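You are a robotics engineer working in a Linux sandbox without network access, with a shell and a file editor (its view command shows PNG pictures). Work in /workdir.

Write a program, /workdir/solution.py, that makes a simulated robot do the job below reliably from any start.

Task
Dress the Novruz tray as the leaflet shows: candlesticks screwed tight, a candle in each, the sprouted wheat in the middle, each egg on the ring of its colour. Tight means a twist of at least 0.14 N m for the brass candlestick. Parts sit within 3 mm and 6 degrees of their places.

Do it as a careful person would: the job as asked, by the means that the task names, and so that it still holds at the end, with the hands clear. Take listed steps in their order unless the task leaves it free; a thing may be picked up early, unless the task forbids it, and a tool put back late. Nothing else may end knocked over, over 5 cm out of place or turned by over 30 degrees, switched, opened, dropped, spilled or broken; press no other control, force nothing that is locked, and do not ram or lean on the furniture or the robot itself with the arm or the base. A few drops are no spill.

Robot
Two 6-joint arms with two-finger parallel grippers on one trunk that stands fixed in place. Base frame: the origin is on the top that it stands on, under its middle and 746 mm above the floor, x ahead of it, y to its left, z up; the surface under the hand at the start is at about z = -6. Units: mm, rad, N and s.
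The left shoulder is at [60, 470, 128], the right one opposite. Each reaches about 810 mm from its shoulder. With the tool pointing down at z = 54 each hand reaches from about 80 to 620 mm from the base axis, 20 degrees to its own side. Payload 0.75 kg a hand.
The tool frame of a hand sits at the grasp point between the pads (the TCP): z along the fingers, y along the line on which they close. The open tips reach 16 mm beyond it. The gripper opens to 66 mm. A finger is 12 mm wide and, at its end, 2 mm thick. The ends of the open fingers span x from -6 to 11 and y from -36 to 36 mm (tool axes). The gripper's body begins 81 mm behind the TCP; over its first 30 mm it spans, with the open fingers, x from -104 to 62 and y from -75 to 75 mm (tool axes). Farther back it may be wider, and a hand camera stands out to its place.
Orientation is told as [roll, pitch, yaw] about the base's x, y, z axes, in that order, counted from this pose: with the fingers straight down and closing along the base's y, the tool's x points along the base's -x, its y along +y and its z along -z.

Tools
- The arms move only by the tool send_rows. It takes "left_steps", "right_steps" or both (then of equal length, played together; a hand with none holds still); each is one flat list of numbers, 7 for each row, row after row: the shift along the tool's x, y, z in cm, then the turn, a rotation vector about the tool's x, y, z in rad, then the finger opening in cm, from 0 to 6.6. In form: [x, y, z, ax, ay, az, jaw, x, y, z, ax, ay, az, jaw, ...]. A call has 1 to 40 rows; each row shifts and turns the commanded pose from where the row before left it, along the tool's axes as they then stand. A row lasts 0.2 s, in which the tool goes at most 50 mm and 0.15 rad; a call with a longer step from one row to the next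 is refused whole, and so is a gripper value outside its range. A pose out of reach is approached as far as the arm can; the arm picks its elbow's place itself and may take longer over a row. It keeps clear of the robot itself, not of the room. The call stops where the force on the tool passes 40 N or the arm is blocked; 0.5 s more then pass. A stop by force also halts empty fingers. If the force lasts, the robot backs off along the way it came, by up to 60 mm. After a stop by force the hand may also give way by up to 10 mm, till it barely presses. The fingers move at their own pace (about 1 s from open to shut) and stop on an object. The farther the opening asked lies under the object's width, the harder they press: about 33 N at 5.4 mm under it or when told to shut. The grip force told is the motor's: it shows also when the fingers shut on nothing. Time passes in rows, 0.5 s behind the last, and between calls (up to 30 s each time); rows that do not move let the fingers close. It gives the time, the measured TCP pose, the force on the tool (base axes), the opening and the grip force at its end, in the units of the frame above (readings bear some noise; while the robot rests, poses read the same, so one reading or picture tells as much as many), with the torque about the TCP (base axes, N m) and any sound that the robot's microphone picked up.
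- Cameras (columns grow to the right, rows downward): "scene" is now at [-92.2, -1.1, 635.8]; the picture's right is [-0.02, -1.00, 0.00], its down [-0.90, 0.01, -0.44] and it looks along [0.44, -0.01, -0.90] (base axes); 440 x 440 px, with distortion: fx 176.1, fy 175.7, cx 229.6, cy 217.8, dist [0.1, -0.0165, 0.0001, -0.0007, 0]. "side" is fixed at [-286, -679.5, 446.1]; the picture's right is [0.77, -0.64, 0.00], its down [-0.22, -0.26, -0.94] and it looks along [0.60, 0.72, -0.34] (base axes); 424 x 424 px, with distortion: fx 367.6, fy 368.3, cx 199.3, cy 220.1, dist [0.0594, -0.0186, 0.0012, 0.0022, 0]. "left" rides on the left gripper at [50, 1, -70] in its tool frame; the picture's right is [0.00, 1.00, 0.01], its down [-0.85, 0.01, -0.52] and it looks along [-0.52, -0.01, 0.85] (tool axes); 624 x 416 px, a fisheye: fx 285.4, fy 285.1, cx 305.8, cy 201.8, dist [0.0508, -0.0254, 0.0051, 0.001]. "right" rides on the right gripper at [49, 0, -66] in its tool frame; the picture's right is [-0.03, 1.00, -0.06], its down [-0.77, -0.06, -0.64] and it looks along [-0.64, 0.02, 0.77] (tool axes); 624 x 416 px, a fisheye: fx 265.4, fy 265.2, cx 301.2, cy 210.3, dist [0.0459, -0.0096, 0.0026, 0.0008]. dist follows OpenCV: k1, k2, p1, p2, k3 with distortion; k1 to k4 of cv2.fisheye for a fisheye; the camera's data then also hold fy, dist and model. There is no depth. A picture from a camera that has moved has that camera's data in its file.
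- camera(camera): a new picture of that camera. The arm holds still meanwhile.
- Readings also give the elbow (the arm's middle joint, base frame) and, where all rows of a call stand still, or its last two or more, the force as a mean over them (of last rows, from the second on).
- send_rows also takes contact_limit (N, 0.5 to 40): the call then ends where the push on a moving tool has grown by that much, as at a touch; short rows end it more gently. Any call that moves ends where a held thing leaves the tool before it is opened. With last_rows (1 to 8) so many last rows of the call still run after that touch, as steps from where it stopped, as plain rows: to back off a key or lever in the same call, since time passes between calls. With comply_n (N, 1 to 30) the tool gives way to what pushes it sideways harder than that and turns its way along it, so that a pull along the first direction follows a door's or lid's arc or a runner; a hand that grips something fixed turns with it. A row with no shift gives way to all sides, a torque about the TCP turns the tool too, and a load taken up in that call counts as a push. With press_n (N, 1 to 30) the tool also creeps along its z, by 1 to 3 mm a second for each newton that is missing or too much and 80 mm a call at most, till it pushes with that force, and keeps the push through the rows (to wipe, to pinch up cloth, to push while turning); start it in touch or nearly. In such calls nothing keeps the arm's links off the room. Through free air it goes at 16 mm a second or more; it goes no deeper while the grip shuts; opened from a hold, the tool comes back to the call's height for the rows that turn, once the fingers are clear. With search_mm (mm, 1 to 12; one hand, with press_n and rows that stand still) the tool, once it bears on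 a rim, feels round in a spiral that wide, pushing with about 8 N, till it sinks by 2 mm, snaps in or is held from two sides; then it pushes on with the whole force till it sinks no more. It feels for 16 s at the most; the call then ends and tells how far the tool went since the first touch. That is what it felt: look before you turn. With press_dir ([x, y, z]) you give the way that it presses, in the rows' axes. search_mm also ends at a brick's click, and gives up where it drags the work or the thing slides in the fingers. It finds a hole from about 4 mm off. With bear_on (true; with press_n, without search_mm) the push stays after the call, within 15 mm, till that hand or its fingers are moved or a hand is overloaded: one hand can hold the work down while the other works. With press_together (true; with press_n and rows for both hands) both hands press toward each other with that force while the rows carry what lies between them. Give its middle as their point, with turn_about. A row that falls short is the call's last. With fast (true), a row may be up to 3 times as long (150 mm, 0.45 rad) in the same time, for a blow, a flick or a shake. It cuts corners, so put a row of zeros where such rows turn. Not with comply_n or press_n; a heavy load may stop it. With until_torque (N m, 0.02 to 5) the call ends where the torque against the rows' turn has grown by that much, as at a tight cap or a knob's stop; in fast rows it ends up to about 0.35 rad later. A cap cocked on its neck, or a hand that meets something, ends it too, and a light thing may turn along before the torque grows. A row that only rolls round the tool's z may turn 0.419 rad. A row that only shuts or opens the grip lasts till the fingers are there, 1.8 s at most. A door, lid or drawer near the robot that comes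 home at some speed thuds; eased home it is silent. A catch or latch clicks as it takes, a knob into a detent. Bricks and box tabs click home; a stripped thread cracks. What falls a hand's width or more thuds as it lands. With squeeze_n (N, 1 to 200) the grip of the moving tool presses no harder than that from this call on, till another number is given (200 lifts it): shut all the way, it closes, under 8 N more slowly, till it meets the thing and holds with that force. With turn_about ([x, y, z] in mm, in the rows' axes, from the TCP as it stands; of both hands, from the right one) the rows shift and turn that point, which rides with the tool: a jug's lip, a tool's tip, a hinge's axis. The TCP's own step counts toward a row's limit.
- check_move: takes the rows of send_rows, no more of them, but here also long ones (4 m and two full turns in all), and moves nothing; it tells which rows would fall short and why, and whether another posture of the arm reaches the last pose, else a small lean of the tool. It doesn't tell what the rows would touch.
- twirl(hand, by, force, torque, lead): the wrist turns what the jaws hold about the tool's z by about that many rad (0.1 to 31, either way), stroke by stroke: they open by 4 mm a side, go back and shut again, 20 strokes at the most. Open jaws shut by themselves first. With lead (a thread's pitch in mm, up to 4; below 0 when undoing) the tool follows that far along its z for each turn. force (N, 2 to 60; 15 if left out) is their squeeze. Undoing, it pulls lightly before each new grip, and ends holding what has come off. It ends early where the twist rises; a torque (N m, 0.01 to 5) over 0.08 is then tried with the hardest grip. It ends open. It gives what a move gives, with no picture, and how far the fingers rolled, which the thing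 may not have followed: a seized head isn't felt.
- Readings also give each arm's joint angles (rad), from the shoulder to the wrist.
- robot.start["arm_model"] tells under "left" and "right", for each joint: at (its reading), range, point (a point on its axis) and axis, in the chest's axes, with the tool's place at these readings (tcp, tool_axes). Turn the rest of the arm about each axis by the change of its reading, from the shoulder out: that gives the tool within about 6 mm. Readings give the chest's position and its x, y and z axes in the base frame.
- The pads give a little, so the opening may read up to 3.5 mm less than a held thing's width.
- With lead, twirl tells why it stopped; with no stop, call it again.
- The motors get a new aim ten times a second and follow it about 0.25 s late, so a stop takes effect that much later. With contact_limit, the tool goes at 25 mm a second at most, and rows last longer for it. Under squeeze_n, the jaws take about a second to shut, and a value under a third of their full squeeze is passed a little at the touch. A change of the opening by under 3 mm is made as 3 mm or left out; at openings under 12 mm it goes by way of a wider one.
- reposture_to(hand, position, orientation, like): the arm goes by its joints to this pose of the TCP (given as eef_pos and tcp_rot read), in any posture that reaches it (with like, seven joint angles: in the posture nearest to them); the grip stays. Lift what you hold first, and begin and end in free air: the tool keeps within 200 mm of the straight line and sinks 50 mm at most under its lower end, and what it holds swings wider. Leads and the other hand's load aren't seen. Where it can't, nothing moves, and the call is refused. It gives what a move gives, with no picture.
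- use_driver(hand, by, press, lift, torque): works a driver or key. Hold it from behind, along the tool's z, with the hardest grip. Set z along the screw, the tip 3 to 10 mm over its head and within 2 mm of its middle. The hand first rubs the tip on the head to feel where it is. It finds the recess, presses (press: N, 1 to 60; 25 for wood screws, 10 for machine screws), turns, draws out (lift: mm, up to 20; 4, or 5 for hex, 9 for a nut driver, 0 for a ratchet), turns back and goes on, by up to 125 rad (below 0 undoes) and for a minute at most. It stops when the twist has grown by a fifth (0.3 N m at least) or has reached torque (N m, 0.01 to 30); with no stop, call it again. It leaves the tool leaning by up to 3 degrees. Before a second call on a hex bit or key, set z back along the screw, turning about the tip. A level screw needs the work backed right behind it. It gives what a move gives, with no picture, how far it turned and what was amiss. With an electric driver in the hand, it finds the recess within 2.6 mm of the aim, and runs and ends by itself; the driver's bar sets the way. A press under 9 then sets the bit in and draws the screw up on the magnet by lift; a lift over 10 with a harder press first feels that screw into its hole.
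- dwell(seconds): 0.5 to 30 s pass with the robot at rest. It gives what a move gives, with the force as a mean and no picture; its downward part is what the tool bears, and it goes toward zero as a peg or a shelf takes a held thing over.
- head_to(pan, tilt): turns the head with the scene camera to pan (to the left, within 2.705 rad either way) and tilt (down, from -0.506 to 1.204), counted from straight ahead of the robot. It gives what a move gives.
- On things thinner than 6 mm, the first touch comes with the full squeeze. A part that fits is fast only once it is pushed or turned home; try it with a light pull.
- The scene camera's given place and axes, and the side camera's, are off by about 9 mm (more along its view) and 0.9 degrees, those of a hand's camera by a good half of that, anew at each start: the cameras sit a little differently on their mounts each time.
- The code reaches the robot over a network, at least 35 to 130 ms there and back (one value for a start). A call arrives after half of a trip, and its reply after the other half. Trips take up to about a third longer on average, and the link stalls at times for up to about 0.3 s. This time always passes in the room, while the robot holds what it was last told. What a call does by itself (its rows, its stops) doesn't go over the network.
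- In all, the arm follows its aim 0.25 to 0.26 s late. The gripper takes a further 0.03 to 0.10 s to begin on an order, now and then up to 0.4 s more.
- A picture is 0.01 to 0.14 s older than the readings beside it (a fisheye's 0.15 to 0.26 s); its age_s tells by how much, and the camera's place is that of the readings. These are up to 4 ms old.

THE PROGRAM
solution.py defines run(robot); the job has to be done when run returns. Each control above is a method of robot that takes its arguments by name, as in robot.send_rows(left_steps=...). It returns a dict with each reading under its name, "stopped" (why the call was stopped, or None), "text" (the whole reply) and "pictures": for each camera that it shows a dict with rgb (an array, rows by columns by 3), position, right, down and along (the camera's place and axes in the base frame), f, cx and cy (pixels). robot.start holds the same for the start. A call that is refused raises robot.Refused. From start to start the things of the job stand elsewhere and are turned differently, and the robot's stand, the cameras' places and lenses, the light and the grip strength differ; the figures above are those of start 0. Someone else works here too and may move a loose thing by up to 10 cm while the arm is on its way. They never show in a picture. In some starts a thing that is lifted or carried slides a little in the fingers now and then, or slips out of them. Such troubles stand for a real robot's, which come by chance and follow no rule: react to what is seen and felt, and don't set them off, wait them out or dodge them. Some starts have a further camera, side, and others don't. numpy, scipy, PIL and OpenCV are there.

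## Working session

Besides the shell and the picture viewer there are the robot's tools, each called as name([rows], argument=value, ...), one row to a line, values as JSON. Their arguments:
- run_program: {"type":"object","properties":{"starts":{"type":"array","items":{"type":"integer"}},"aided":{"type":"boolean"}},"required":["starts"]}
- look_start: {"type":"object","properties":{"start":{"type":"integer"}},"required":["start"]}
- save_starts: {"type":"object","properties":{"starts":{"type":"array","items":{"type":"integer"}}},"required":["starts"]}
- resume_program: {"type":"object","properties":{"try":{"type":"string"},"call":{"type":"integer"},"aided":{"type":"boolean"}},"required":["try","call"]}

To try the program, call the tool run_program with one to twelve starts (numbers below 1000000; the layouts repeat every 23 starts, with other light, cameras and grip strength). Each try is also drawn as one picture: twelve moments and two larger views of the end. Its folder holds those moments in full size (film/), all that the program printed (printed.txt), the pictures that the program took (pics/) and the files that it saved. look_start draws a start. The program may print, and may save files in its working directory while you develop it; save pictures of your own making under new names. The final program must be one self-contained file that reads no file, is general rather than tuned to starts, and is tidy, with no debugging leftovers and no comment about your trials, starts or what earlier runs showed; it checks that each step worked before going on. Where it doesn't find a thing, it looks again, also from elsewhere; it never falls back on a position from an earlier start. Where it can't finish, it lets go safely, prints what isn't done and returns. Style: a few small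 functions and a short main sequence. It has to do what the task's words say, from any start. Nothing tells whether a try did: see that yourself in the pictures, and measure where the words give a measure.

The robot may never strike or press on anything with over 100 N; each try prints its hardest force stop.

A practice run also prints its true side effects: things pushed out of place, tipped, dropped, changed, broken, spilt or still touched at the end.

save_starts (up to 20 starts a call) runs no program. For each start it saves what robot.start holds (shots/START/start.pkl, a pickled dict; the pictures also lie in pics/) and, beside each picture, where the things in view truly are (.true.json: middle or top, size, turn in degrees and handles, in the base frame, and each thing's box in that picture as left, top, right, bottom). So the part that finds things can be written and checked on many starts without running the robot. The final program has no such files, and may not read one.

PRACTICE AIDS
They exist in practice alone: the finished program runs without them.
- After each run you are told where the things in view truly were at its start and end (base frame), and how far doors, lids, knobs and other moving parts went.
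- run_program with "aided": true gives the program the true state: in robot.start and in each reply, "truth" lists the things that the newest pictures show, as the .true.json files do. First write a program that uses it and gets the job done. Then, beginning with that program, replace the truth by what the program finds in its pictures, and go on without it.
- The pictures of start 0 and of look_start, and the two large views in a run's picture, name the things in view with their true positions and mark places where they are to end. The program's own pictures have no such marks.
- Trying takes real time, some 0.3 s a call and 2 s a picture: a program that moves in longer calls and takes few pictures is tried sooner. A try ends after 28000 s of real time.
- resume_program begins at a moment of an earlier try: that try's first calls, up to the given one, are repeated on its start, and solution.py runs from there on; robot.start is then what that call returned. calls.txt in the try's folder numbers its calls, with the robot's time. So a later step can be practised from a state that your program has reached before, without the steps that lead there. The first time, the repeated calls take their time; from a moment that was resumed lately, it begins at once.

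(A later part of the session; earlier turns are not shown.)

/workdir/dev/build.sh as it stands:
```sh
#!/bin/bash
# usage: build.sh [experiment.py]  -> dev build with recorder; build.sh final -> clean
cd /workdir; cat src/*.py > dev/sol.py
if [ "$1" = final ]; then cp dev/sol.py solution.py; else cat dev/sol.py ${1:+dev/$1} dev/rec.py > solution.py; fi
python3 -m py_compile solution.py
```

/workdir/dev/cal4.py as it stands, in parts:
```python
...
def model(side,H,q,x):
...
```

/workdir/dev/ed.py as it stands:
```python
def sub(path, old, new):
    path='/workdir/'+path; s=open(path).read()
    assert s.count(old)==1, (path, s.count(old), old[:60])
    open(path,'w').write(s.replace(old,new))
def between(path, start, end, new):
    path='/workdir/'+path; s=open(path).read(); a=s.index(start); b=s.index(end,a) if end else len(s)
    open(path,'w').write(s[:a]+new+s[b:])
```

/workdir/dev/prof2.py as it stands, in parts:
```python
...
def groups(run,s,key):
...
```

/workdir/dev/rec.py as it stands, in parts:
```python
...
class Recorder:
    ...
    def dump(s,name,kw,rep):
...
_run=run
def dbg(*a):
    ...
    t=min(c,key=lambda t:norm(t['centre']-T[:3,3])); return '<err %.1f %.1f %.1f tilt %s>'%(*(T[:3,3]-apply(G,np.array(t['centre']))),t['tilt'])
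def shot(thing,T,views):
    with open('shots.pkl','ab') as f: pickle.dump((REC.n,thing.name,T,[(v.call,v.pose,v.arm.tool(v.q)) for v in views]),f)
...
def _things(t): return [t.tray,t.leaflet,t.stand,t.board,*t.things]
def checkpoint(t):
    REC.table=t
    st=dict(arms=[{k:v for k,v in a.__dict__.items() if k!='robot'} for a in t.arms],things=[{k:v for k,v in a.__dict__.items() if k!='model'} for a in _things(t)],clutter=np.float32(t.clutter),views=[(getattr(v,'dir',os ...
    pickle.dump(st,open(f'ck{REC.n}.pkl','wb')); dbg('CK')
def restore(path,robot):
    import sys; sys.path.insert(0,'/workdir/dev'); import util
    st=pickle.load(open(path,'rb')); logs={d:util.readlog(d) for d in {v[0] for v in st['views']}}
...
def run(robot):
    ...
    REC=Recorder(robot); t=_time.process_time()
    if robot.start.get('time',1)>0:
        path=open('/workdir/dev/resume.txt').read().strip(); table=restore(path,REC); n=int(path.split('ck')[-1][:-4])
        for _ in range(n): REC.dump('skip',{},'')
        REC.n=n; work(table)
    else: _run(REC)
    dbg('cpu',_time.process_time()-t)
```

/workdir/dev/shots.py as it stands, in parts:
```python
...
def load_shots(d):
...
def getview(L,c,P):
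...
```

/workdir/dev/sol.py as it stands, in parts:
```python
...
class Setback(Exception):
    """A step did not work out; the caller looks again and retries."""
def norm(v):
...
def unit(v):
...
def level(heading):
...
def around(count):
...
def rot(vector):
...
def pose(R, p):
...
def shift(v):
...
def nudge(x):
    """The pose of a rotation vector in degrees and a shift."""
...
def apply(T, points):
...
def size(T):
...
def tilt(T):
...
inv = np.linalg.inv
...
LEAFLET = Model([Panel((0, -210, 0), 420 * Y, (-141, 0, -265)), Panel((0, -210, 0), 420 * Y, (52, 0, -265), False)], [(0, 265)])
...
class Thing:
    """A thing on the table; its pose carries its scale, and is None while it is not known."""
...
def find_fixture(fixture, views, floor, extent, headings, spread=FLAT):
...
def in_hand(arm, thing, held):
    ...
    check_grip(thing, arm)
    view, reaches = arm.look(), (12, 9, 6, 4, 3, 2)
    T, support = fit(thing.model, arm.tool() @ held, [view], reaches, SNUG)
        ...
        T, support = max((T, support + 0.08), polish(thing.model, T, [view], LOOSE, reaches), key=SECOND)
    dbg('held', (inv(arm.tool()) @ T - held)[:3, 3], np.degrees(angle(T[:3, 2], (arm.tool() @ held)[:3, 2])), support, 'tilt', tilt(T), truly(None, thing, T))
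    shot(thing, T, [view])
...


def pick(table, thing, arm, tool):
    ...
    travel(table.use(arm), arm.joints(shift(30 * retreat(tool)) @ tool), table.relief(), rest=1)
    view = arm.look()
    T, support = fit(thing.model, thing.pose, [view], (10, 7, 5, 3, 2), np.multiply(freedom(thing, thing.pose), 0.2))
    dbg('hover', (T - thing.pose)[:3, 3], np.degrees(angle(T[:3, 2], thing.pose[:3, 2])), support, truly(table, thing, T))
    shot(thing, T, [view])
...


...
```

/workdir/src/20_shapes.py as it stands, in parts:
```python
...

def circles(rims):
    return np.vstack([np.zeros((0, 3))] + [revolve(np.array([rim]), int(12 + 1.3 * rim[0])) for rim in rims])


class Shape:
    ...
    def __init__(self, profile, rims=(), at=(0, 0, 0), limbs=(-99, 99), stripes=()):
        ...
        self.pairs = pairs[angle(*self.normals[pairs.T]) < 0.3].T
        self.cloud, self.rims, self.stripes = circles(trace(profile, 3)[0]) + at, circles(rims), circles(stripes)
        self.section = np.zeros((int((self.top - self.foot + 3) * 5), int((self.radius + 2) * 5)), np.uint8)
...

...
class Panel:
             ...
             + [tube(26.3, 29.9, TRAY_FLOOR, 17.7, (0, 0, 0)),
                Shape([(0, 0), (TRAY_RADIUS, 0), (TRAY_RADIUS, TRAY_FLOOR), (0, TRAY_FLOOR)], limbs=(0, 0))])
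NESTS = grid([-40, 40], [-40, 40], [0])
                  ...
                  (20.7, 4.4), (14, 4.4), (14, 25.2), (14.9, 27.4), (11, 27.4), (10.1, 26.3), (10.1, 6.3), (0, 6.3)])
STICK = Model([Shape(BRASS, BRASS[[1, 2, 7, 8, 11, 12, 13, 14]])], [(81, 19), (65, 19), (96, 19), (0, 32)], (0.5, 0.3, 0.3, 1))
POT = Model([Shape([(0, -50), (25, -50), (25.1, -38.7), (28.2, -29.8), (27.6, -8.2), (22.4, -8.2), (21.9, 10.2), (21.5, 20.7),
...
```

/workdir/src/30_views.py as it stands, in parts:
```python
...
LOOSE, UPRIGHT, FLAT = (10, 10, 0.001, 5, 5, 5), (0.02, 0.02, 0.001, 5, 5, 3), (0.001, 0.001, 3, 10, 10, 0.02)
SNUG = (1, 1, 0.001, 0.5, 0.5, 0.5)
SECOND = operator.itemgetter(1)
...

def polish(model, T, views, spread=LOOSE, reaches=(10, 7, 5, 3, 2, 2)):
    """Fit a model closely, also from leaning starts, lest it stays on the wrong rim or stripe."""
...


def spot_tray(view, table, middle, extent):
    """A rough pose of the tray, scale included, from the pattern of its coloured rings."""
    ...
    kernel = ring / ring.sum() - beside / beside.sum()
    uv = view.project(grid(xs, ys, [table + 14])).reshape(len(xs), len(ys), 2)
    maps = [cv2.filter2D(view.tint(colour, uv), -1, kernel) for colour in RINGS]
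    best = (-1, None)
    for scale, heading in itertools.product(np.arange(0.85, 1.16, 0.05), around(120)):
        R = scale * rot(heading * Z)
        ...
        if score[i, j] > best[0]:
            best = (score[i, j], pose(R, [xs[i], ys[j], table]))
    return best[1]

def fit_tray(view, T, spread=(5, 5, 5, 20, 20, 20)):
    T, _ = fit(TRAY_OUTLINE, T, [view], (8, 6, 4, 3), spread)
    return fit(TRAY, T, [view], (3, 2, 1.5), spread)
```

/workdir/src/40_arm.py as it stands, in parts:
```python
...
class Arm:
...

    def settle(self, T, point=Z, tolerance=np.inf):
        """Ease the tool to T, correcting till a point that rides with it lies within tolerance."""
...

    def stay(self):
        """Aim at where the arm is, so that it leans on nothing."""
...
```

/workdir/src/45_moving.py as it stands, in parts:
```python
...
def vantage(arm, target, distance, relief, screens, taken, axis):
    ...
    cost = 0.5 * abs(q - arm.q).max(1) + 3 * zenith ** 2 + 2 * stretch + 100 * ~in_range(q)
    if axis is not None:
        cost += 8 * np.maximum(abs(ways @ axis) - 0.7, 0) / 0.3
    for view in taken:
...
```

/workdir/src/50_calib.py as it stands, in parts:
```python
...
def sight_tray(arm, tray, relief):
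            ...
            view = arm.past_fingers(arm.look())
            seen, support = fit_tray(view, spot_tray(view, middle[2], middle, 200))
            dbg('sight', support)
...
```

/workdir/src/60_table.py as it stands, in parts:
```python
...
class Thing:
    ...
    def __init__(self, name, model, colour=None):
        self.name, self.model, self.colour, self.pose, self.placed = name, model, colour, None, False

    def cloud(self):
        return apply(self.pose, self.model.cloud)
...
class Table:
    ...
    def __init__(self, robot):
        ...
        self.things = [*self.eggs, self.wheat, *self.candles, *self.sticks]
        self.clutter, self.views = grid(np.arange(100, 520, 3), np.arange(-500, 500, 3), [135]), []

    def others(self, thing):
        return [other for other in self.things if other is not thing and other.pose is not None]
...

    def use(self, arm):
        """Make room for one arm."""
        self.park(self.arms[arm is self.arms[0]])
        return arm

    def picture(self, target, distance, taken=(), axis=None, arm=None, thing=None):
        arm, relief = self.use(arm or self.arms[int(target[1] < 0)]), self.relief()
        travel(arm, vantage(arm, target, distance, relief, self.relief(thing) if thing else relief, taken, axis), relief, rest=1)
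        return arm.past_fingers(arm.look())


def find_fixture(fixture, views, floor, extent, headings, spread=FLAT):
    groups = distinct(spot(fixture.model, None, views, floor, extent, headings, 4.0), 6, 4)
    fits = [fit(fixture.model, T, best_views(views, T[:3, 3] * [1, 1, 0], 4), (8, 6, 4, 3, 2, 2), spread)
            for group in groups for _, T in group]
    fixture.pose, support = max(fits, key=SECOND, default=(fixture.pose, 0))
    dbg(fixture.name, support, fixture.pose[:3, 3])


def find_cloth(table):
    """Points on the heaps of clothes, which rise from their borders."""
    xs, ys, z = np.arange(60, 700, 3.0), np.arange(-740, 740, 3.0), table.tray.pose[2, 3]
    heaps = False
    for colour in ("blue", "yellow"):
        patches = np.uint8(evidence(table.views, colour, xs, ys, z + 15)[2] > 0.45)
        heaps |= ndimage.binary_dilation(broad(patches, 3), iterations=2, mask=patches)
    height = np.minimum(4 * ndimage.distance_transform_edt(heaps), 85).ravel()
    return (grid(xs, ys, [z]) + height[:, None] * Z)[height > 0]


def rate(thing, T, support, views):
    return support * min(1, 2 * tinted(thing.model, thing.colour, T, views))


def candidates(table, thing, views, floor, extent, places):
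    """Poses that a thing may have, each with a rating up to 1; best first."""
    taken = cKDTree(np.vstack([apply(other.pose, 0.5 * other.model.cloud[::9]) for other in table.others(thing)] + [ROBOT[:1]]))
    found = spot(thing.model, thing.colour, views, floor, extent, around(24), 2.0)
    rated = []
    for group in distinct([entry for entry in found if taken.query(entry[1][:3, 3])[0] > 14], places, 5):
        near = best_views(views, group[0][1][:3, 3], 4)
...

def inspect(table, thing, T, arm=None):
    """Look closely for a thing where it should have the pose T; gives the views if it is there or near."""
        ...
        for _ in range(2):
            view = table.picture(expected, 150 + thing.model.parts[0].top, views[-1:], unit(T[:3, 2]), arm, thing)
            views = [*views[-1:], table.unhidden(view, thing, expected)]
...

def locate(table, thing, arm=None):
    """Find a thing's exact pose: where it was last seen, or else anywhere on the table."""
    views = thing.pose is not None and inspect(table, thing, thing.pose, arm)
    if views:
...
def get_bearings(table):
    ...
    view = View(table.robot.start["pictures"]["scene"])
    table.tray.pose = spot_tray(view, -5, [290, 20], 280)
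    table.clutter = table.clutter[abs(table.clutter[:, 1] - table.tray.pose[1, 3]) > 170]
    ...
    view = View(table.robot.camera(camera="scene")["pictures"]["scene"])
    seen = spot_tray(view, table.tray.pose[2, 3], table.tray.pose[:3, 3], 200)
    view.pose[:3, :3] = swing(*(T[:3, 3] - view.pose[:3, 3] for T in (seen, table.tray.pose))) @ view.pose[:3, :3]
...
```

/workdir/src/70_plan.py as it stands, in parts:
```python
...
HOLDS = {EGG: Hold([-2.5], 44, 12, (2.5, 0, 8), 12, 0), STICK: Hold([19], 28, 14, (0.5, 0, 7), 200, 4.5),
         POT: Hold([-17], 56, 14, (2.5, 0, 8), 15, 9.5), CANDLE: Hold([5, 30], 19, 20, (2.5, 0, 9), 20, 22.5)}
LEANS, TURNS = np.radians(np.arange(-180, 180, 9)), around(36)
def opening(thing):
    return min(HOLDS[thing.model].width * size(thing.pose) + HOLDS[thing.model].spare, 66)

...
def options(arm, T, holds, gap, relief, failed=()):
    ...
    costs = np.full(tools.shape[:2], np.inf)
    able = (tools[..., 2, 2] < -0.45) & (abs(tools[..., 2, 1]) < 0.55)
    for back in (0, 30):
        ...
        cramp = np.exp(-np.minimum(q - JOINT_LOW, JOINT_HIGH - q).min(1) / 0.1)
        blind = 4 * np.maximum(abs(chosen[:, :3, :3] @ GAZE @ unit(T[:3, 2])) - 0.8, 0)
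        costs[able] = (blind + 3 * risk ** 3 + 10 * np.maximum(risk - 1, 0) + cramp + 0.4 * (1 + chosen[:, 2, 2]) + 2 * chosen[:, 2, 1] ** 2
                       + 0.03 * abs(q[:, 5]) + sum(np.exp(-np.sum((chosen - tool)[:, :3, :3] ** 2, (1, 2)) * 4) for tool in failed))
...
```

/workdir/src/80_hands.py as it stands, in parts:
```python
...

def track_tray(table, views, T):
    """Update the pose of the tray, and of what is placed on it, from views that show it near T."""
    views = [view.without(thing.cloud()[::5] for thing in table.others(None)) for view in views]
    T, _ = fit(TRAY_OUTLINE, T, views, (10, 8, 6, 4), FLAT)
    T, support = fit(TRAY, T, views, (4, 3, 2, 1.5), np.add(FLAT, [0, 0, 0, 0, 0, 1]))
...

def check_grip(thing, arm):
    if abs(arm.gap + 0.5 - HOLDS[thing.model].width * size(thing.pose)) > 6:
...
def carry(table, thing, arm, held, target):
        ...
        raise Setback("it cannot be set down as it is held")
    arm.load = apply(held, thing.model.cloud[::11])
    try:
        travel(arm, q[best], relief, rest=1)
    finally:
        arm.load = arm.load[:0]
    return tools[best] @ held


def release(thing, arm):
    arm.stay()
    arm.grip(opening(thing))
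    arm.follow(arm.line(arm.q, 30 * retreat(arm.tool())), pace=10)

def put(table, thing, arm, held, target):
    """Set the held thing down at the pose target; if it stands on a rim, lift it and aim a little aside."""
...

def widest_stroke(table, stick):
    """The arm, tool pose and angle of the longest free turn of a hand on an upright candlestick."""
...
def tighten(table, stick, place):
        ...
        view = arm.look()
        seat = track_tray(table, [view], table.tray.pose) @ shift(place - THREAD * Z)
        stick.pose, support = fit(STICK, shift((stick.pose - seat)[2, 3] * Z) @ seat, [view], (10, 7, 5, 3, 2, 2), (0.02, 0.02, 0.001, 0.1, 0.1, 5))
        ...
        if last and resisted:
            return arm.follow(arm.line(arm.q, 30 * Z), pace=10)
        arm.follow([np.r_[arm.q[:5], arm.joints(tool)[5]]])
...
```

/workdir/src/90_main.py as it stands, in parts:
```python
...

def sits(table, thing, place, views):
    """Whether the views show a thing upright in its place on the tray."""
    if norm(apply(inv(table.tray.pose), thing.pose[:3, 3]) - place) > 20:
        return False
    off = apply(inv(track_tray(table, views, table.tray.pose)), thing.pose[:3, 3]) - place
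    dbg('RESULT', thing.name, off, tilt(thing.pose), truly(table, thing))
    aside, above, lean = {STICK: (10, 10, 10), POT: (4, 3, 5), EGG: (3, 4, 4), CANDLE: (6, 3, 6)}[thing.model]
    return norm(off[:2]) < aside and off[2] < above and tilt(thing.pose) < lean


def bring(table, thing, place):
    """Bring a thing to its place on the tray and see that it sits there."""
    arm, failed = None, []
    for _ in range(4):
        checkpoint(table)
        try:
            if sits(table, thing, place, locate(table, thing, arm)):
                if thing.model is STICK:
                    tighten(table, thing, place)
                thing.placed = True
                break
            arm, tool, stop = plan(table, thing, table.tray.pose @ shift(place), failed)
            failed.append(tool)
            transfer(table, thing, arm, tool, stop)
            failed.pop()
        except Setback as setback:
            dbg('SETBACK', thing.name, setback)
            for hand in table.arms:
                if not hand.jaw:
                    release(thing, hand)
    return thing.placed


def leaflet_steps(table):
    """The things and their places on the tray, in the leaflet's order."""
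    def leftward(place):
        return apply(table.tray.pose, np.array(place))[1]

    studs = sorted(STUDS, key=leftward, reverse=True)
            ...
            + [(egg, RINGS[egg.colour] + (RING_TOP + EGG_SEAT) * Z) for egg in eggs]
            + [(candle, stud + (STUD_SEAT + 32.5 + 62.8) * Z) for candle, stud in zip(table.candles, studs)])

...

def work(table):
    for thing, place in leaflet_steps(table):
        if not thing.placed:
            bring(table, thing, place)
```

View /workdir/v/a.png

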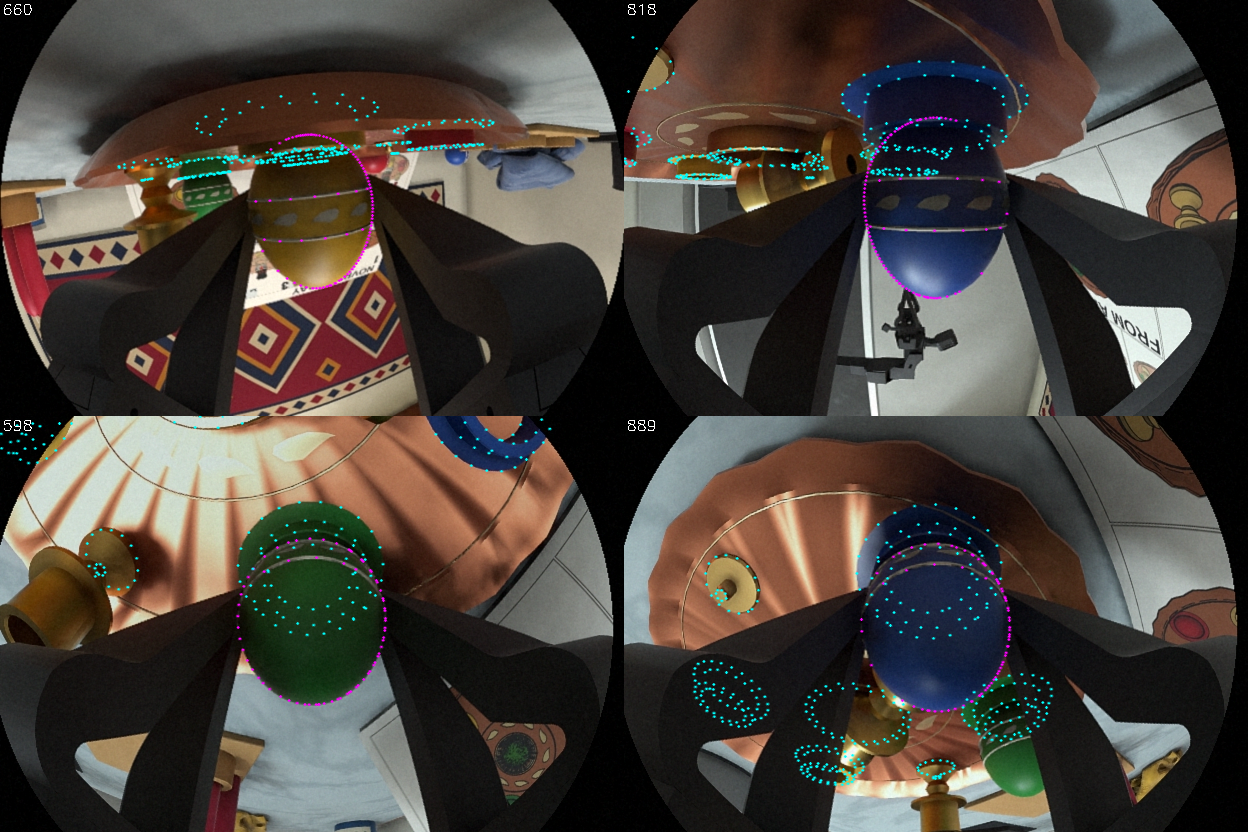

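```bash
cd /workdir; grep -v "settle\|travel\|sight\|CK\|survey\|tray \[" runs/017_start15/dbg.txt | awk -F'[][ ]' '($2>=938 && $2<=995)' | cut -c1-140; cd dev; cat > /tmp/a.py <<'EOF'
import sys; sys.path.insert(0,'/workdir/dev')
from shots import *
d=rundir(17,15); L=readlog(d); S=load_shots(d); ims=[]
for n,name,T,vs in S:
    if n in (605,860,869,968) and 'egg' in name:
        for c,P,tool in vs:
            v=getview(L,c,P); p=list(EGG.edges(apply(inv(T),P[:3,3])))[0]; ims.append(overlay(v,[(v.project(apply(T,p))[::2],(0,255,255))],size=360,pad=25))
sheet(ims,4,'a.png')
print([(t['name'],t['tilt']) for k in range(1210,990,-1) if isinstance(L[k][2],dict) for t in L[k][2].get('truth',[]) if 'dyed' in t['name']][:6])
EOF
python3 /tmp/a.py
```

```text
[938 1571s] inspect red egg [382.4 145.7  18.6] 84.39 0.9 0.9 <err 0.4 0.2 0.4 tilt 85>
[938 1571s] plan red egg left lean 45.0 pick 1.45 total 2.47 to 0 0.0
[940 1580s] hover [ 0.  -0.4  0.4] 2.93 0.69 <err 0.5 -0.2 0.8 tilt 85>
[946 1591s] grip 0 40.5
[948 1592s] held [-1.5 -0.1  0.9] 1.84 0.79 tilt 80.39 <err 0.8 1.3 0.4 tilt 84>
[948 1592s] carry 0.98 [-0.9  0.6  1.6 -0.9  1.1 -1.1]
[950 1597s] held [0.2 0.1 1. ] 1.48 0.87 tilt 1.68 <err -1.0 -1.3 0.5 tilt 4>
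[950 1597s]   rel [-6.8 -3.1 20.6]
[955 1602s] held [ 0.  -0.  -0.1] 0.53 0.91 tilt 0.51 <err -0.6 -0.5 1.1 tilt 6>
[955 1602s]   rel [-1.5 -0.9 11. ]
[961 1609s] held [ 0.  -0.  -0.1] 0.09 0.93 tilt 0.15 <err -0.2 -0.1 1.0 tilt 6>
[961 1609s]   rel [-0.1 -1.5  0.8]
[963 1612s] grip 53.89 53.3
[968 1620s] inspect red egg [196.5  47.1  35.4] 1.49 0.69 0.69 <err -2.1 -1.2 1.2 tilt 12>
[968 1620s] RESULT red egg [ 3.5 -3.1 -0.7] 1.49 <err -2.5 -1.6 1.2 tilt 12>
[968 1620s] plan red egg right lean -9.0 pick 0.12 total 0.26 to 0 0.0
[971 1630s] hover [0.9 0.1 1.4] 4.86 0.67 <err -1.6 -1.5 2.6 tilt 12>
[976 1640s] grip 0 40.1
[978 1641s] held [-1.9  0.5  0.7] 3.18 0.62 tilt 7.73 <err -0.8 -0.4 1.9 tilt 11>
[978 1641s] carry 0.29 [ 1.3  0.8  1.   0.1  1.2 -0.3]
[980 1644s] held [ 0.2  0.  -0.2] 2.19 0.72 tilt 2.05 <err -0.5 -0.5 1.7 tilt 3>
[980 1644s]   rel [ 3.4  1.1 19.9]
[983 1647s] held [-0.2 -0.1  0.3] 0.35 0.74 tilt 0.58 <err 0.1 0.5 1.0 tilt 0>
[983 1647s]   rel [-1.5  0.1  6.4]
[992 1658s] held [-0.  -0.  -0.1] 0.7 0.73 tilt 0.82 <err 0.0 0.3 1.5 tilt 2>
[992 1658s]   rel [0.5 0.6 1.2]
[994 1660s] grip 53.89 54.2
[('green dyed egg', 0), ('blue dyed egg', 2), ('yellow dyed egg', 101), ('red dyed egg', 12), ('green dyed egg', 0), ('blue dyed egg', 2)]
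```

View /workdir/v/a.png

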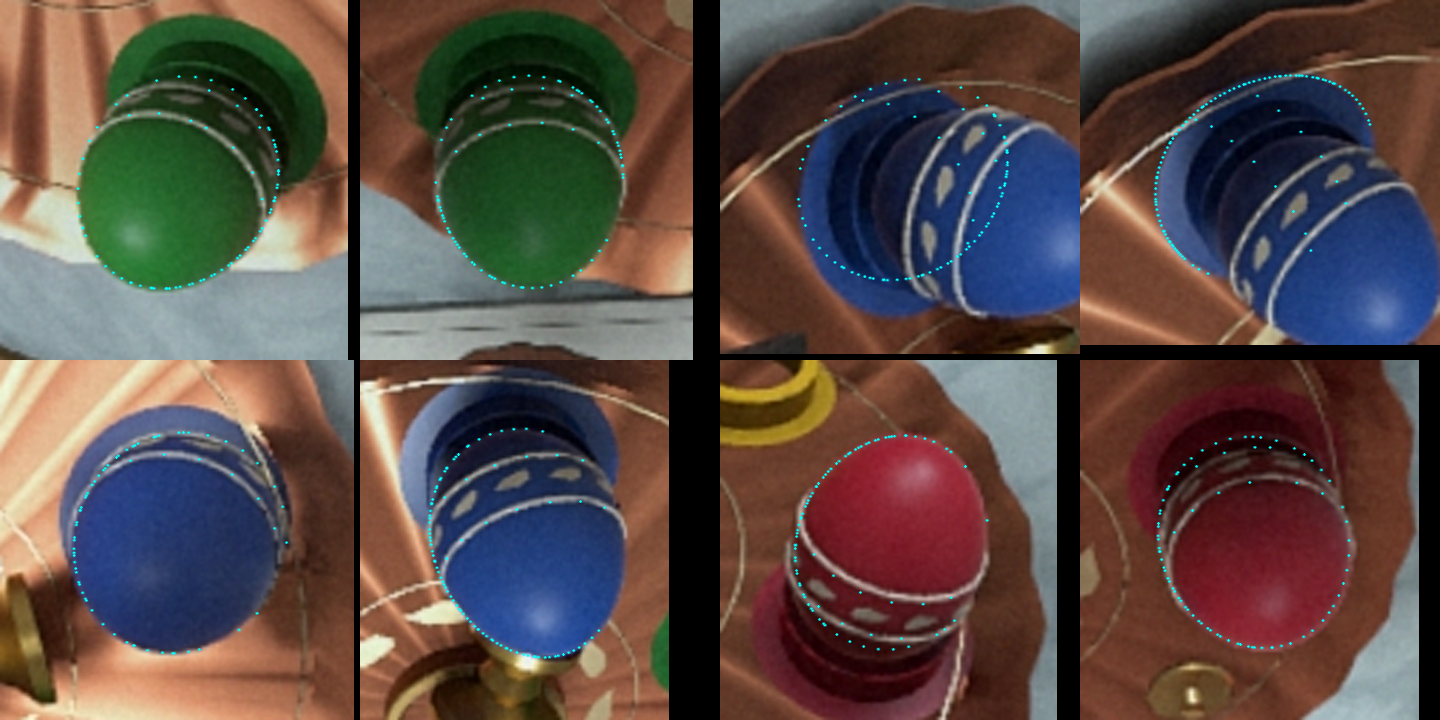

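```bash
cd /workdir && cat > /tmp/e.py <<'EOF'
import sys; sys.path.insert(0,'/workdir/dev')
from ed import *
between('src/20_shapes.py','BRASS = ','STICK = Model','''BRASS = np.array([(0, -27.5), (15.8, -27.5), (15.8, -23.6), (6.4, -15.3), (9.3, -9.6), (6.7, -4.7), (13.8, 1.7), (20.9, 2.3),
                  (20.9, 4.4), (14.1, 4.4), (14.1, 25.2), (15.05, 27.4), (11.15, 27.4), (10.2, 26.3), (10.2, 6.3), (0, 6.3)])
''')
sub('src/20_shapes.py','''def circles(rims):
    return np.vstack([np.zeros((0, 3))] + [revolve(np.array([rim]), int(12 + 1.3 * rim[0])) for rim in rims])''','''def circles(rims, density=1.3):
    return np.vstack([np.zeros((0, 3))] + [revolve(np.array([rim]), int(12 + density * rim[0])) for rim in rims])''')
sub('src/20_shapes.py','circles(rims), circles(stripes)','circles(rims), circles(stripes, 7)')
sub('src/20_shapes.py','''Shape([(0, 0), (TRAY_RADIUS, 0), (TRAY_RADIUS, TRAY_FLOOR), (0, TRAY_FLOOR)], limbs=(0, 0))''','''Shape([(0, 0), (120, 0), (TRAY_RADIUS, 17), (120, TRAY_FLOOR), (0, TRAY_FLOOR)], limbs=(0, 0))''')
sub('src/30_views.py','SNUG = (1, 1, 0.001, 0.5, 0.5, 0.5)','SNUG, SLIGHT = (0.5, 0.5, 0.001, 2, 2, 2), (0.05, 0.05, 0.1, 0.7, 0.7, 0.5)')
sub('src/30_views.py','def spot_tray(view, table, middle, extent):','def spot_tray(view, middle, extent, scales=np.arange(0.85, 1.16, 0.05)):')
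sub('src/30_views.py','[table + 14]','[middle[2] + 14]')
sub('src/30_views.py','product(np.arange(0.85, 1.16, 0.05), around','product(scales, around')
sub('src/30_views.py','[xs[i], ys[j], table]','[xs[i], ys[j], middle[2]]')
sub('src/30_views.py','(8, 6, 4, 3), spread)\n    return fit(TRAY, T, [view], (3, 2, 1.5), spread)','(10, 8, 6, 4), spread)\n    return fit(TRAY, T, views, (4, 3, 2, 1.5), spread)')
sub('src/30_views.py','def fit_tray(view, T','def fit_tray(views, T')
sub('src/30_views.py','fit(TRAY_OUTLINE, T, [view]','fit(TRAY_OUTLINE, T, views')
sub('src/50_calib.py','fit_tray(view, spot_tray(view, middle[2], middle, 200))','fit_tray([view], spot_tray(view, middle, 200))')
sub('src/60_table.py','spot_tray(view, -5, [290, 20], 280)','spot_tray(view, [290, 20, -5], 280)')
sub('src/60_table.py','spot_tray(view, table.tray.pose[2, 3], table.tray.pose[:3, 3], 200)','spot_tray(view, table.tray.pose[:3, 3], 200)')
between('src/60_table.py','    def use(self','def find_fixture','''    def use(self, arm):
        """Make room for one arm."""
        self.park(self.arms[arm is self.arms[0]])
        self.active = arm
        return arm

    def picture(self, target, distance, taken=(), thing=None):
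        near = norm((target - self.active.shoulder)[:2]) < 600
        arm, relief = self.use(self.active if near else self.arms[int(target[1] < 0)]), self.relief()
        screens, axis = (self.relief(thing), unit(thing.pose[:3, 2])) if thing else (relief, 0 * Z)
        travel(arm, vantage(arm, target, distance, relief, screens, taken, axis), relief, rest=1)
        return arm.past_fingers(arm.look())

    def on_tray(self, T):
        return norm(apply(inv(self.tray.pose), T[:3, 3])[:2]) < TRAY_RADIUS - 10

    def tray_as_seen(self, views):
        """The tray's pose as it shows in views from close by, with their small errors."""
        views = [view.without(thing.cloud()[::5] for thing in self.others(None)) for view in views]
        T, support = fit_tray(views, self.tray.pose, SLIGHT)
        dbg('tray', (T - self.tray.pose)[:3, 3], support); shot(self.tray, T, views)
        if support < 0.25 or norm((T - self.tray.pose)[:3, 3]) > 8:
            raise Setback("the tray is not where it was")
        return T


def find_tray(table):
    """Look for the tray from above; what stands on it goes with it."""
    before, views = table.tray.pose, []
    for _ in range(4):
        views.append(table.picture(before[:3, 3], 290, views))
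        found = []
        for T in (before, spot_tray(views[-1], before[:3, 3], 240, [size(before)])):
            load = [apply(T @ inv(before), thing.cloud()[::5]) for thing in table.things if thing.placed]
            found.append(fit_tray([views[-1].without(load)], T, FLAT))
        T, support = max(found, key=SECOND)
        dbg('find_tray', (T - before)[:3, 3], [round(float(s), 2) for _, s in found]); shot(table.tray, T, views[-1:])
        if support > 0.5:
            for thing in table.others(None):
                if table.on_tray(thing.pose):
                    thing.pose = T @ inv(before) @ thing.pose
            table.tray.pose = T
            return
    raise Setback("the tray is nowhere to be seen")


''')
sub('src/60_table.py','''[135]), []
''','''[135]), []
        self.active = self.arms[0]
''')
sub('src/60_table.py','def inspect(table, thing, T, arm=None):','def inspect(table, thing, T):')
sub('src/60_table.py','views[-1:], unit(T[:3, 2]), arm, thing)','views[-1:], thing)')
sub('src/60_table.py','def locate(table, thing, arm=None):','def locate(table, thing):')
sub('src/60_table.py','thing.pose, arm)','thing.pose)')
sub('src/60_table.py','''def rate(thing, T, support, views):
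    return support * min(1, 2 * tinted(thing.model, thing.colour, T, views))''','''def rate(table, thing, T, support, views):
    """How likely a fit is the thing: by its edges, by its colour and by not being sunk in the table or tray."""
    sunk = table.tray.pose[2, 3] + TRAY_FLOOR * table.on_tray(T) - apply(T, thing.model.cloud)[:, 2].min()
    return support * min(1, 2 * tinted(thing.model, thing.colour, T, views)) * np.interp(sunk, [4, 10], [1, 0.3])''')
s=open('src/60_table.py').read().replace('rate(thing,','rate(table, thing,'); open('src/60_table.py','w').write(s)
sub('src/45_moving.py','''    if axis is not None:
        cost += 8''','''    cost += 8''')
sub('src/70_plan.py','< -0.45)','< -0.33)')
sub('src/70_plan.py','''        blind = 4 * np.maximum(abs(chosen[:, :3, :3] @ GAZE @ unit(T[:3, 2])) - 0.8, 0)
''','''        gaze = chosen[:, :3, :3] @ GAZE
        blind = 4 * np.maximum(abs(gaze @ unit(T[:3, 2])) - 0.8, 0) + np.maximum(gaze[:, 2] + 0.3, 0)
''')
sub('src/70_plan.py','20, 22.5)}','20, 21)}')
sub('src/90_main.py','(STUD_SEAT + 32.5 + 62.8)','(STUD_SEAT + 33.8 + 62.8)')
between('src/40_arm.py','    def settle(','    def stay(','''    def ease(self, *poses, pace=7):
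        """Take the tool slowly through poses near by."""
        path = self.joints(np.array(poses))
        if abs(path - self.q).max() > 0.8 or norm((self.tool(path) - poses)[:, :3, 3]).max() > 1:
            raise Setback("the pose is out of reach")
        self.follow(path, pace)

    def settle(self, T, point=Z, tolerance=np.inf):
        """Ease the tool to T through free air, correcting till a point that rides with it lies within tolerance."""
        for attempt in range(5):
            self.ease(T)
            self.trim = np.clip(self.trim + 0.6 * (self.joints(T) - self.q), -0.025, 0.025)
            miss = apply(self.tool(), point) - apply(T, point)
            dbg('settle', miss, (self.q - self.joints(T)) * 1000)
            if norm(miss * [1, 1, 0.4]) < tolerance * (1 + 0.2 * attempt):
                break

''')
between('src/80_hands.py','def track_tray(','def check_grip(','')
between('src/80_hands.py','def put(','def widest_stroke(','''def put(table, thing, arm, held, target, depth):
    """Set the held thing down at the pose target, in a seat that deep; on the seat's rim it is wiggled, then aimed anew."""
    target = carry(table, thing, arm, held, target)
    place, foot, entry = apply(inv(table.tray.pose), target[:3, 3]), thing.model.parts[0].foot * Z, min(depth, 7)

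    def tool(height):
        return shift(height * Z) @ aligned(target, thing.pose) @ inv(held)

    def height_seen():
        nonlocal held
        held, view = in_hand(arm, thing, held)
        if table.on_tray(target):
            target[:3, 3] = apply(table.tray_as_seen([arm.past_fingers(view)]), place)
        dbg('  rel', apply(thing.pose, foot) - apply(target, foot), offby(table, thing, place))
        return thing.pose[2, 3] - target[2, 3]

    def entered():
        return not depth or height_seen() < depth - entry / 2

    height_seen()
    for _ in range(5):
        arm.settle(tool(depth + 10), apply(held, foot), 2)
        height_seen()
        arm.settle(tool(depth + 6.5))
        arm.settle(tool(depth + 3), apply(held, foot), 0.6)
        touch = tool(depth - entry - 1)
        arm.ease(touch, pace=4)
        if entered():
            break
        arm.ease(*shift(1.3 * level(np.arange(6) * np.pi / 2.5)) @ touch, touch, pace=3)
        if entered():
            break
        arm.follow(arm.line(arm.q, 8 * Z), pace=7)
    else:
        raise Setback("it does not go into its seat")
    if depth > entry:
        arm.ease(tool(-2), pace=4)
    height_seen()
    release(thing, arm)


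def transfer(table, thing, arm, tool, target, depth):
    """Move a thing to the pose target; if that goes wrong while it is held, put it back."""
    origin = thing.pose
    try:
        put(table, thing, arm, pick(table, thing, arm, tool), target, depth)
    except Setback:
        if not arm.jaw and arm.gap > 8:
            travel(arm, arm.joints(shift(30 * Z) @ arm.grasp), table.relief(thing))
            arm.settle(shift(25 * Z) @ arm.grasp, Z, 1)
            arm.ease(arm.grasp)
            thing.pose = origin
        elif not arm.jaw:
            thing.pose = pose(origin[:3, :3], [*arm.tool()[:2, 3], origin[2, 3]])
        release(thing, arm)
        raise


''')
sub('src/80_hands.py','''    arm.load = apply(held, thing.model.cloud[::11])
    try:
        travel(arm, q[best], relief, rest=1)
    finally:
        arm.load = arm.load[:0]
''','''    arm.load = apply(held, thing.model.cloud[::11])
    travel(arm, q[best], relief, rest=1)
''')
sub('src/80_hands.py','''def release(thing, arm):
''','''def release(thing, arm):
    arm.load = arm.load[:0]
''')
sub('src/80_hands.py','seat = track_tray(table, [view], table.tray.pose)','seat = table.tray_as_seen([arm.past_fingers(view)])')
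sub('src/80_hands.py','''            return arm.follow(arm.line(arm.q, 30 * Z), pace=10)''','''            stick.loose = False
            return arm.follow(arm.line(arm.q, 30 * Z), pace=10)''')
sub('src/60_table.py','''name, model, colour, None, False
''','''name, model, colour, None, False
        self.loose = model is STICK
''')
between('src/90_main.py','def sits(','def leaflet_steps(','''def sits(table, thing, place, views):
    """Whether the views show a thing upright in its place on the tray."""
    if norm(apply(inv(table.tray.pose), thing.pose[:3, 3]) - place) > 20:
        return False
    off = apply(inv(table.tray_as_seen(views)), thing.pose[:3, 3]) - place
    dbg('RESULT', thing.name, off, tilt(thing.pose), offby(table, thing, place))
    aside, above, lean = {STICK: (10, 10, 10), POT: (4, 3, 5), EGG: (3, 4, 4.5), CANDLE: (6, 4, 6)}[thing.model]
    return norm(off[:2]) < aside and off[2] < above and tilt(thing.pose) < lean


def bring(table, thing, place):
    """Bring a thing to its place on the tray and see that it sits there."""
    failed = []
    for attempt in range(10):
        checkpoint(table)
        try:
            if attempt:
                find_tray(table)
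            thing.placed = sits(table, thing, place, locate(table, thing))
            if not thing.placed:
                goal = table.tray.pose @ shift(place)
                arm, tool, stop = plan(table, thing, goal, failed)
                failed.append(tool)
                transfer(table, thing, arm, tool, stop, HOLDS[thing.model].depth * size(goal) * (stop is goal))
                failed.pop()
            elif thing.loose:
                tighten(table, thing, place)
            else:
                return True
        except Setback as setback:
            dbg('SETBACK', thing.name, setback)
            for hand in table.arms:
                if not hand.jaw:
                    release(thing, hand)
    return False


''')
between('src/90_main.py','def work(',None,'''def work(table):
    for thing, place in leaflet_steps(table):
        if (thing.loose or not thing.placed) and not bring(table, thing, place):
            break
''')
sub('dev/rec.py','def shot(','''def offby(table,thing,place):
    if REC.tray is None: return ''
    tr=REC.tray; P=apply(pose(size(table.tray.pose)*rot(Z*np.radians(tr['yaw'])),[*tr['centre'][:2],(tr['foot_top_z'][0]+tr['centre'][2]+tr['foot_top_z'][1])/3-10*size(table.tray.pose)]),place)
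    c=[t for t in REC.truth if set(thing.name.split())<=set(t['name'].split()) and 'size' in t]
    if not c: return '<?>'
    t=min(c,key=lambda t:norm(t['centre']-thing.pose[:3,3])); return '<true %.1f %.1f %.1f tilt %s>'%(*(t['centre']-P),t['tilt'])
class Enough(BaseException): pass
def shot(''')
sub('dev/rec.py','''def checkpoint(t):
''','''def checkpoint(t):
    if REC.t>float(open('/workdir/dev/limit.txt').read()) or open('dbg.txt').read().count('SETBACK')>5: raise Enough
''')
between('dev/rec.py','    if robot.start.get(\'time\',1)>0:',None,'''    try:
        if robot.start.get('time',1)>0:
            path=open('/workdir/dev/resume.txt').read().strip(); table=restore(path,REC); n=int(path.split('ck')[-1][:-4])
            for _ in range(n): REC.dump('skip',{},'')
            REC.n=n; dbg('resumed'); work(table)
        else: _run(REC)
    except Enough: dbg('CUT')
    import resource; dbg('cpu',_time.process_time()-t,'MB',resource.getrusage(0).ru_maxrss//1024)
''')
EOF
python3 /tmp/e.py; dev/build.sh; echo 1300 > dev/limit.txt; cd dev; cat > /tmp/a.py <<'EOF'
import sys; sys.path.insert(0,'/workdir/dev')
from shots import *; import time
d=rundir(17,15); L=readlog(d); S=load_shots(d); ims=[]; rng=np.random.default_rng(0)
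for n,name,T,vs in S:
    if 'egg' in name and (len(vs)==2 or n in(948,955,961,971,978,592,598,818,789,853,880)):
        V=[getview(L,c,P) for c,P,_ in vs]; t=next(t for t in L[n][2]['truth'] if t['name'].startswith(name.split()[0]+' dyed'))
        if t['tilt']>40 and n!=948: continue
        T0=pose(size(T)*np.eye(3),np.add(t['centre'],[-1,-1,1])) if n!=948 else T
        t0=time.time(); U,q=polish(EGG,T0,V); U1,q1=fit(EGG,T0,V,(12,9,6,4,3,2),SNUG); print(n,len(V),t['tilt'],'%.1f %.2f  snug %.1f %.2f'%(tilt(U),q,tilt(U1),q1),(U[:3,3]-t['centre']).round(1),'%.1fs'%(time.time()-t0))
EOF
python3 /tmp/a.py
```

```text
574 2 3 4.3 0.93  snug 3.7 0.91 [ 2.  -0.7  0.3] 0.2s
592 1 2 0.8 0.74  snug 0.6 0.74 [-3.4 -1.2  1.4] 0.1s
598 1 3 0.4 0.81  snug 0.2 0.79 [-2.  -2.   0.8] 0.1s
605 2 3 2.8 0.88  snug 2.2 0.86 [-2.  -2.6  0.9] 0.2s
789 1 1 1.5 0.70  snug 1.3 0.71 [-0.2 -4.   2.7] 0.1s
818 1 0 0.7 0.77  snug 0.7 0.76 [-0.4 -4.8  1.9] 0.1s
853 1 6 5.1 0.72  snug 2.1 0.34 [-0.6 -4.6  2.8] 0.2s
860 2 24 4.3 0.45  snug 0.7 0.45 [ 0.1 -0.1  1. ] 0.2s
869 2 24 5.8 0.60  snug 0.8 0.48 [-1.8 -2.8  3.7] 0.1s
880 1 23 22.3 0.79  snug 0.3 0.38 [-1.6 -2.1  1.3] 0.1s
948 1 84 87.8 0.87  snug 80.8 0.77 [ 1.  -1.9  0. ] 0.1s
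955 1 6 0.9 0.93  snug 0.1 0.91 [-1.7 -2.4  0.3] 0.1s
961 1 6 0.2 0.93  snug 0.0 0.91 [-1.5 -2.   0.1] 0.1s
968 2 12 12.2 0.82  snug 2.1 0.61 [-1.4 -1.7  0.6] 0.3s
971 1 12 11.6 0.78  snug 1.9 0.55 [-2.3 -3.2  2.6] 0.1s
978 1 11 10.5 0.65  snug 2.0 0.48 [-1.8 -1.8  1.3] 0.1s
```

```bash
cd /workdir && cat > /tmp/e.py <<'EOF'
import sys; sys.path.insert(0,'/workdir/dev')
from ed import *
between('src/30_views.py','def polish(','def spot_tray(','''def polish(model, T, views, reaches=(11, 8, 6, 4, 3, 2, 2)):
    """Fit a model closely, also from leaning starts, lest it stays on the wrong rim or stripe."""
    T, support = fit(model, T, views, reaches, SNUG)
    while support < 0.85:
        leans = [0 * Z, *13 * level(around(5)), *26 * level(around(7))]
        other, better = max((fit(model, T @ nudge([*lean, 0, 0, 0]), views, reaches, LOOSE) for lean in leans), key=SECOND)
        if better < support + 0.06:
            break
        T, support = other, better
    return T, support


''')
between('src/80_hands.py','    view, reaches = arm.look()','    dbg(\'held\'','''    view = arm.look()
    T, support = polish(thing.model, arm.tool() @ held, [view])
''')
sub('src/80_hands.py','fit(thing.model, thing.pose, [view], (10, 7, 5, 3, 2), np.multiply(freedom(thing, thing.pose), 0.2))','polish(thing.model, thing.pose, [view])')
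EOF
python3 /tmp/e.py; dev/build.sh; cd dev; python3 /tmp/a.py | grep "^86\|^853\|^948"; cat > /tmp/b.py <<'EOF'
import sys; sys.path.insert(0,'/workdir/dev')
from shots import *
import sol; sol.dbg=lambda *a:None
for s in sorted(map(int,os.listdir('/workdir/shots'))):
    v=View(start(s)['pictures']['scene']); T=spot_tray(v,[290,20,-5],280); f=Thing('l',LEAFLET)
    find_fixture(f,[v],shift([T[0,3]+350,40,-5]),(220,480),np.radians(np.arange(-15,16,3)),(1,1,5,25,25,12))
    tr=truth(s); print(s,(T[:2,3]-tr[0]['centre'][:2]).round(),(apply(f.pose,np.array([-45,0,-132.5]))-next(t for t in tr if t['name']=='leaflet')['centre']).round(),end='; ')
EOF
python3 /tmp/b.py
```

```text
853 1 6 5.0 0.72  snug 2.1 0.34 [-0.6 -4.5  2.8] 0.5s
860 2 24 24.9 0.95  snug 0.7 0.45 [-0.7 -1.6  2.9] 0.5s
869 2 24 24.0 0.81  snug 0.8 0.48 [-0.9 -2.2  1.3] 0.8s
948 1 84 87.8 0.87  snug 80.8 0.77 [ 1.  -1.9  0. ] 0.2s
0 [  5. -14.] [ 39. -17.  -7.]; 1 [-3.  9.] [ 28.  17. -12.]; 2 [-18.  13.] [ 10. -16.  -9.]; 3 [ 9. -2.] [59.  5. -3.]; 4 [-10.   1.] [-6.  1.  2.]; 5 [-20.  17.] [-19. -19.   2.]; 6 [14. -2.] [23. -3.  3.]; 7 [15. -5.] [18. -6.  1.]; 8 [ 2. -1.] [ 8.  1. -8.]; 9 [  6. -26.] [ 38. -22.  -1.]; 11 [-8. -8.] [-0. -4. -4.]; 12 [10. 13.] [36. 16.  7.]; 13 [-5. 14.] [11.  5. -1.]; 14 [12.  9.] [ 43.   6. -11.]; 15 [5. 6.] [ 9.  7. -0.]; 16 [3. 1.] [33. -1. -7.]; 17 [1. 1.] [ 6. 10.  4.]; 18 [15. -1.] [37.  3.  4.]; 19 [14. -5.] [42.  4.  5.]; 20 [ -6. -11.] [ 19. -11.  -9.]; 21 [ 5. 10.] [36. 19. -2.]; 22 [-8. -6.] [ 4. -8. -9.]; 23 [-1.  7.] [11.  3. -7.]; 46 [ 17. -11.] [57.  3. -4.]; 1000 [13.  4.] [46.  2. -5.]; 1023 [-5.  1.] [ 34.  -2. -13.]; 
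```

```bash
cd /workdir && cat > dev/sum.py <<'EOF'
"usage: sum.py RUN [starts] -> short story of each try"
import sys,glob,re
for d in sorted(glob.glob(f'/workdir/runs/{int(sys.argv[1]):03d}_start*'),key=lambda d:int(d.split('start')[-1])):
    s=d.split('start')[-1]
    if sys.argv[2:] and s not in sys.argv[2:]: continue
    o=f'== {s} (L{int(s)%23})'; last=None
    for l in open(d+'/dbg.txt'):
        m=re.match(r'\[(\d+) (\d+)s\] (\w+) ?(.*)',l)
        if not m: continue
        n,t,k,r=m.groups()
        if k=='inspect':
            name=r.split(' [')[0]
            if name!=last: o+=f'\n {name}@{n}:'; last=name
        elif k=='plan': m=re.search(r'(left|right) lean (\S+)\.0 pick (\S+) total (\S+) to (.)',r); o+=f' {m[1][0].upper()}{m[2]}({float(m[4]):.1f}){"" if m[5]=="0" else ">rest"}'
        elif k=='SETBACK': o+=f' [!{n} {r.replace(last or "#","").strip()[:75]}]'
        elif k=='RESULT': m=re.search(r'\] (\S+) <true (.*) tilt (\d+)',r); o+=f' ={float(m[1]):.0f}/{m[3]}°' if m else ' =?'
        elif k=='roll': o+=' T' if 'torque' in r and r.startswith('0.6') else '|' if 'torque' in r else '~'
        elif k in('CUT','cpu','REFUSED'): o+=f' <{k} {t}s {r[:60]}>'
        elif k=='egg' and last: o+=' SURVEY'
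    print(o)
EOF
```

```text
(no output)
```

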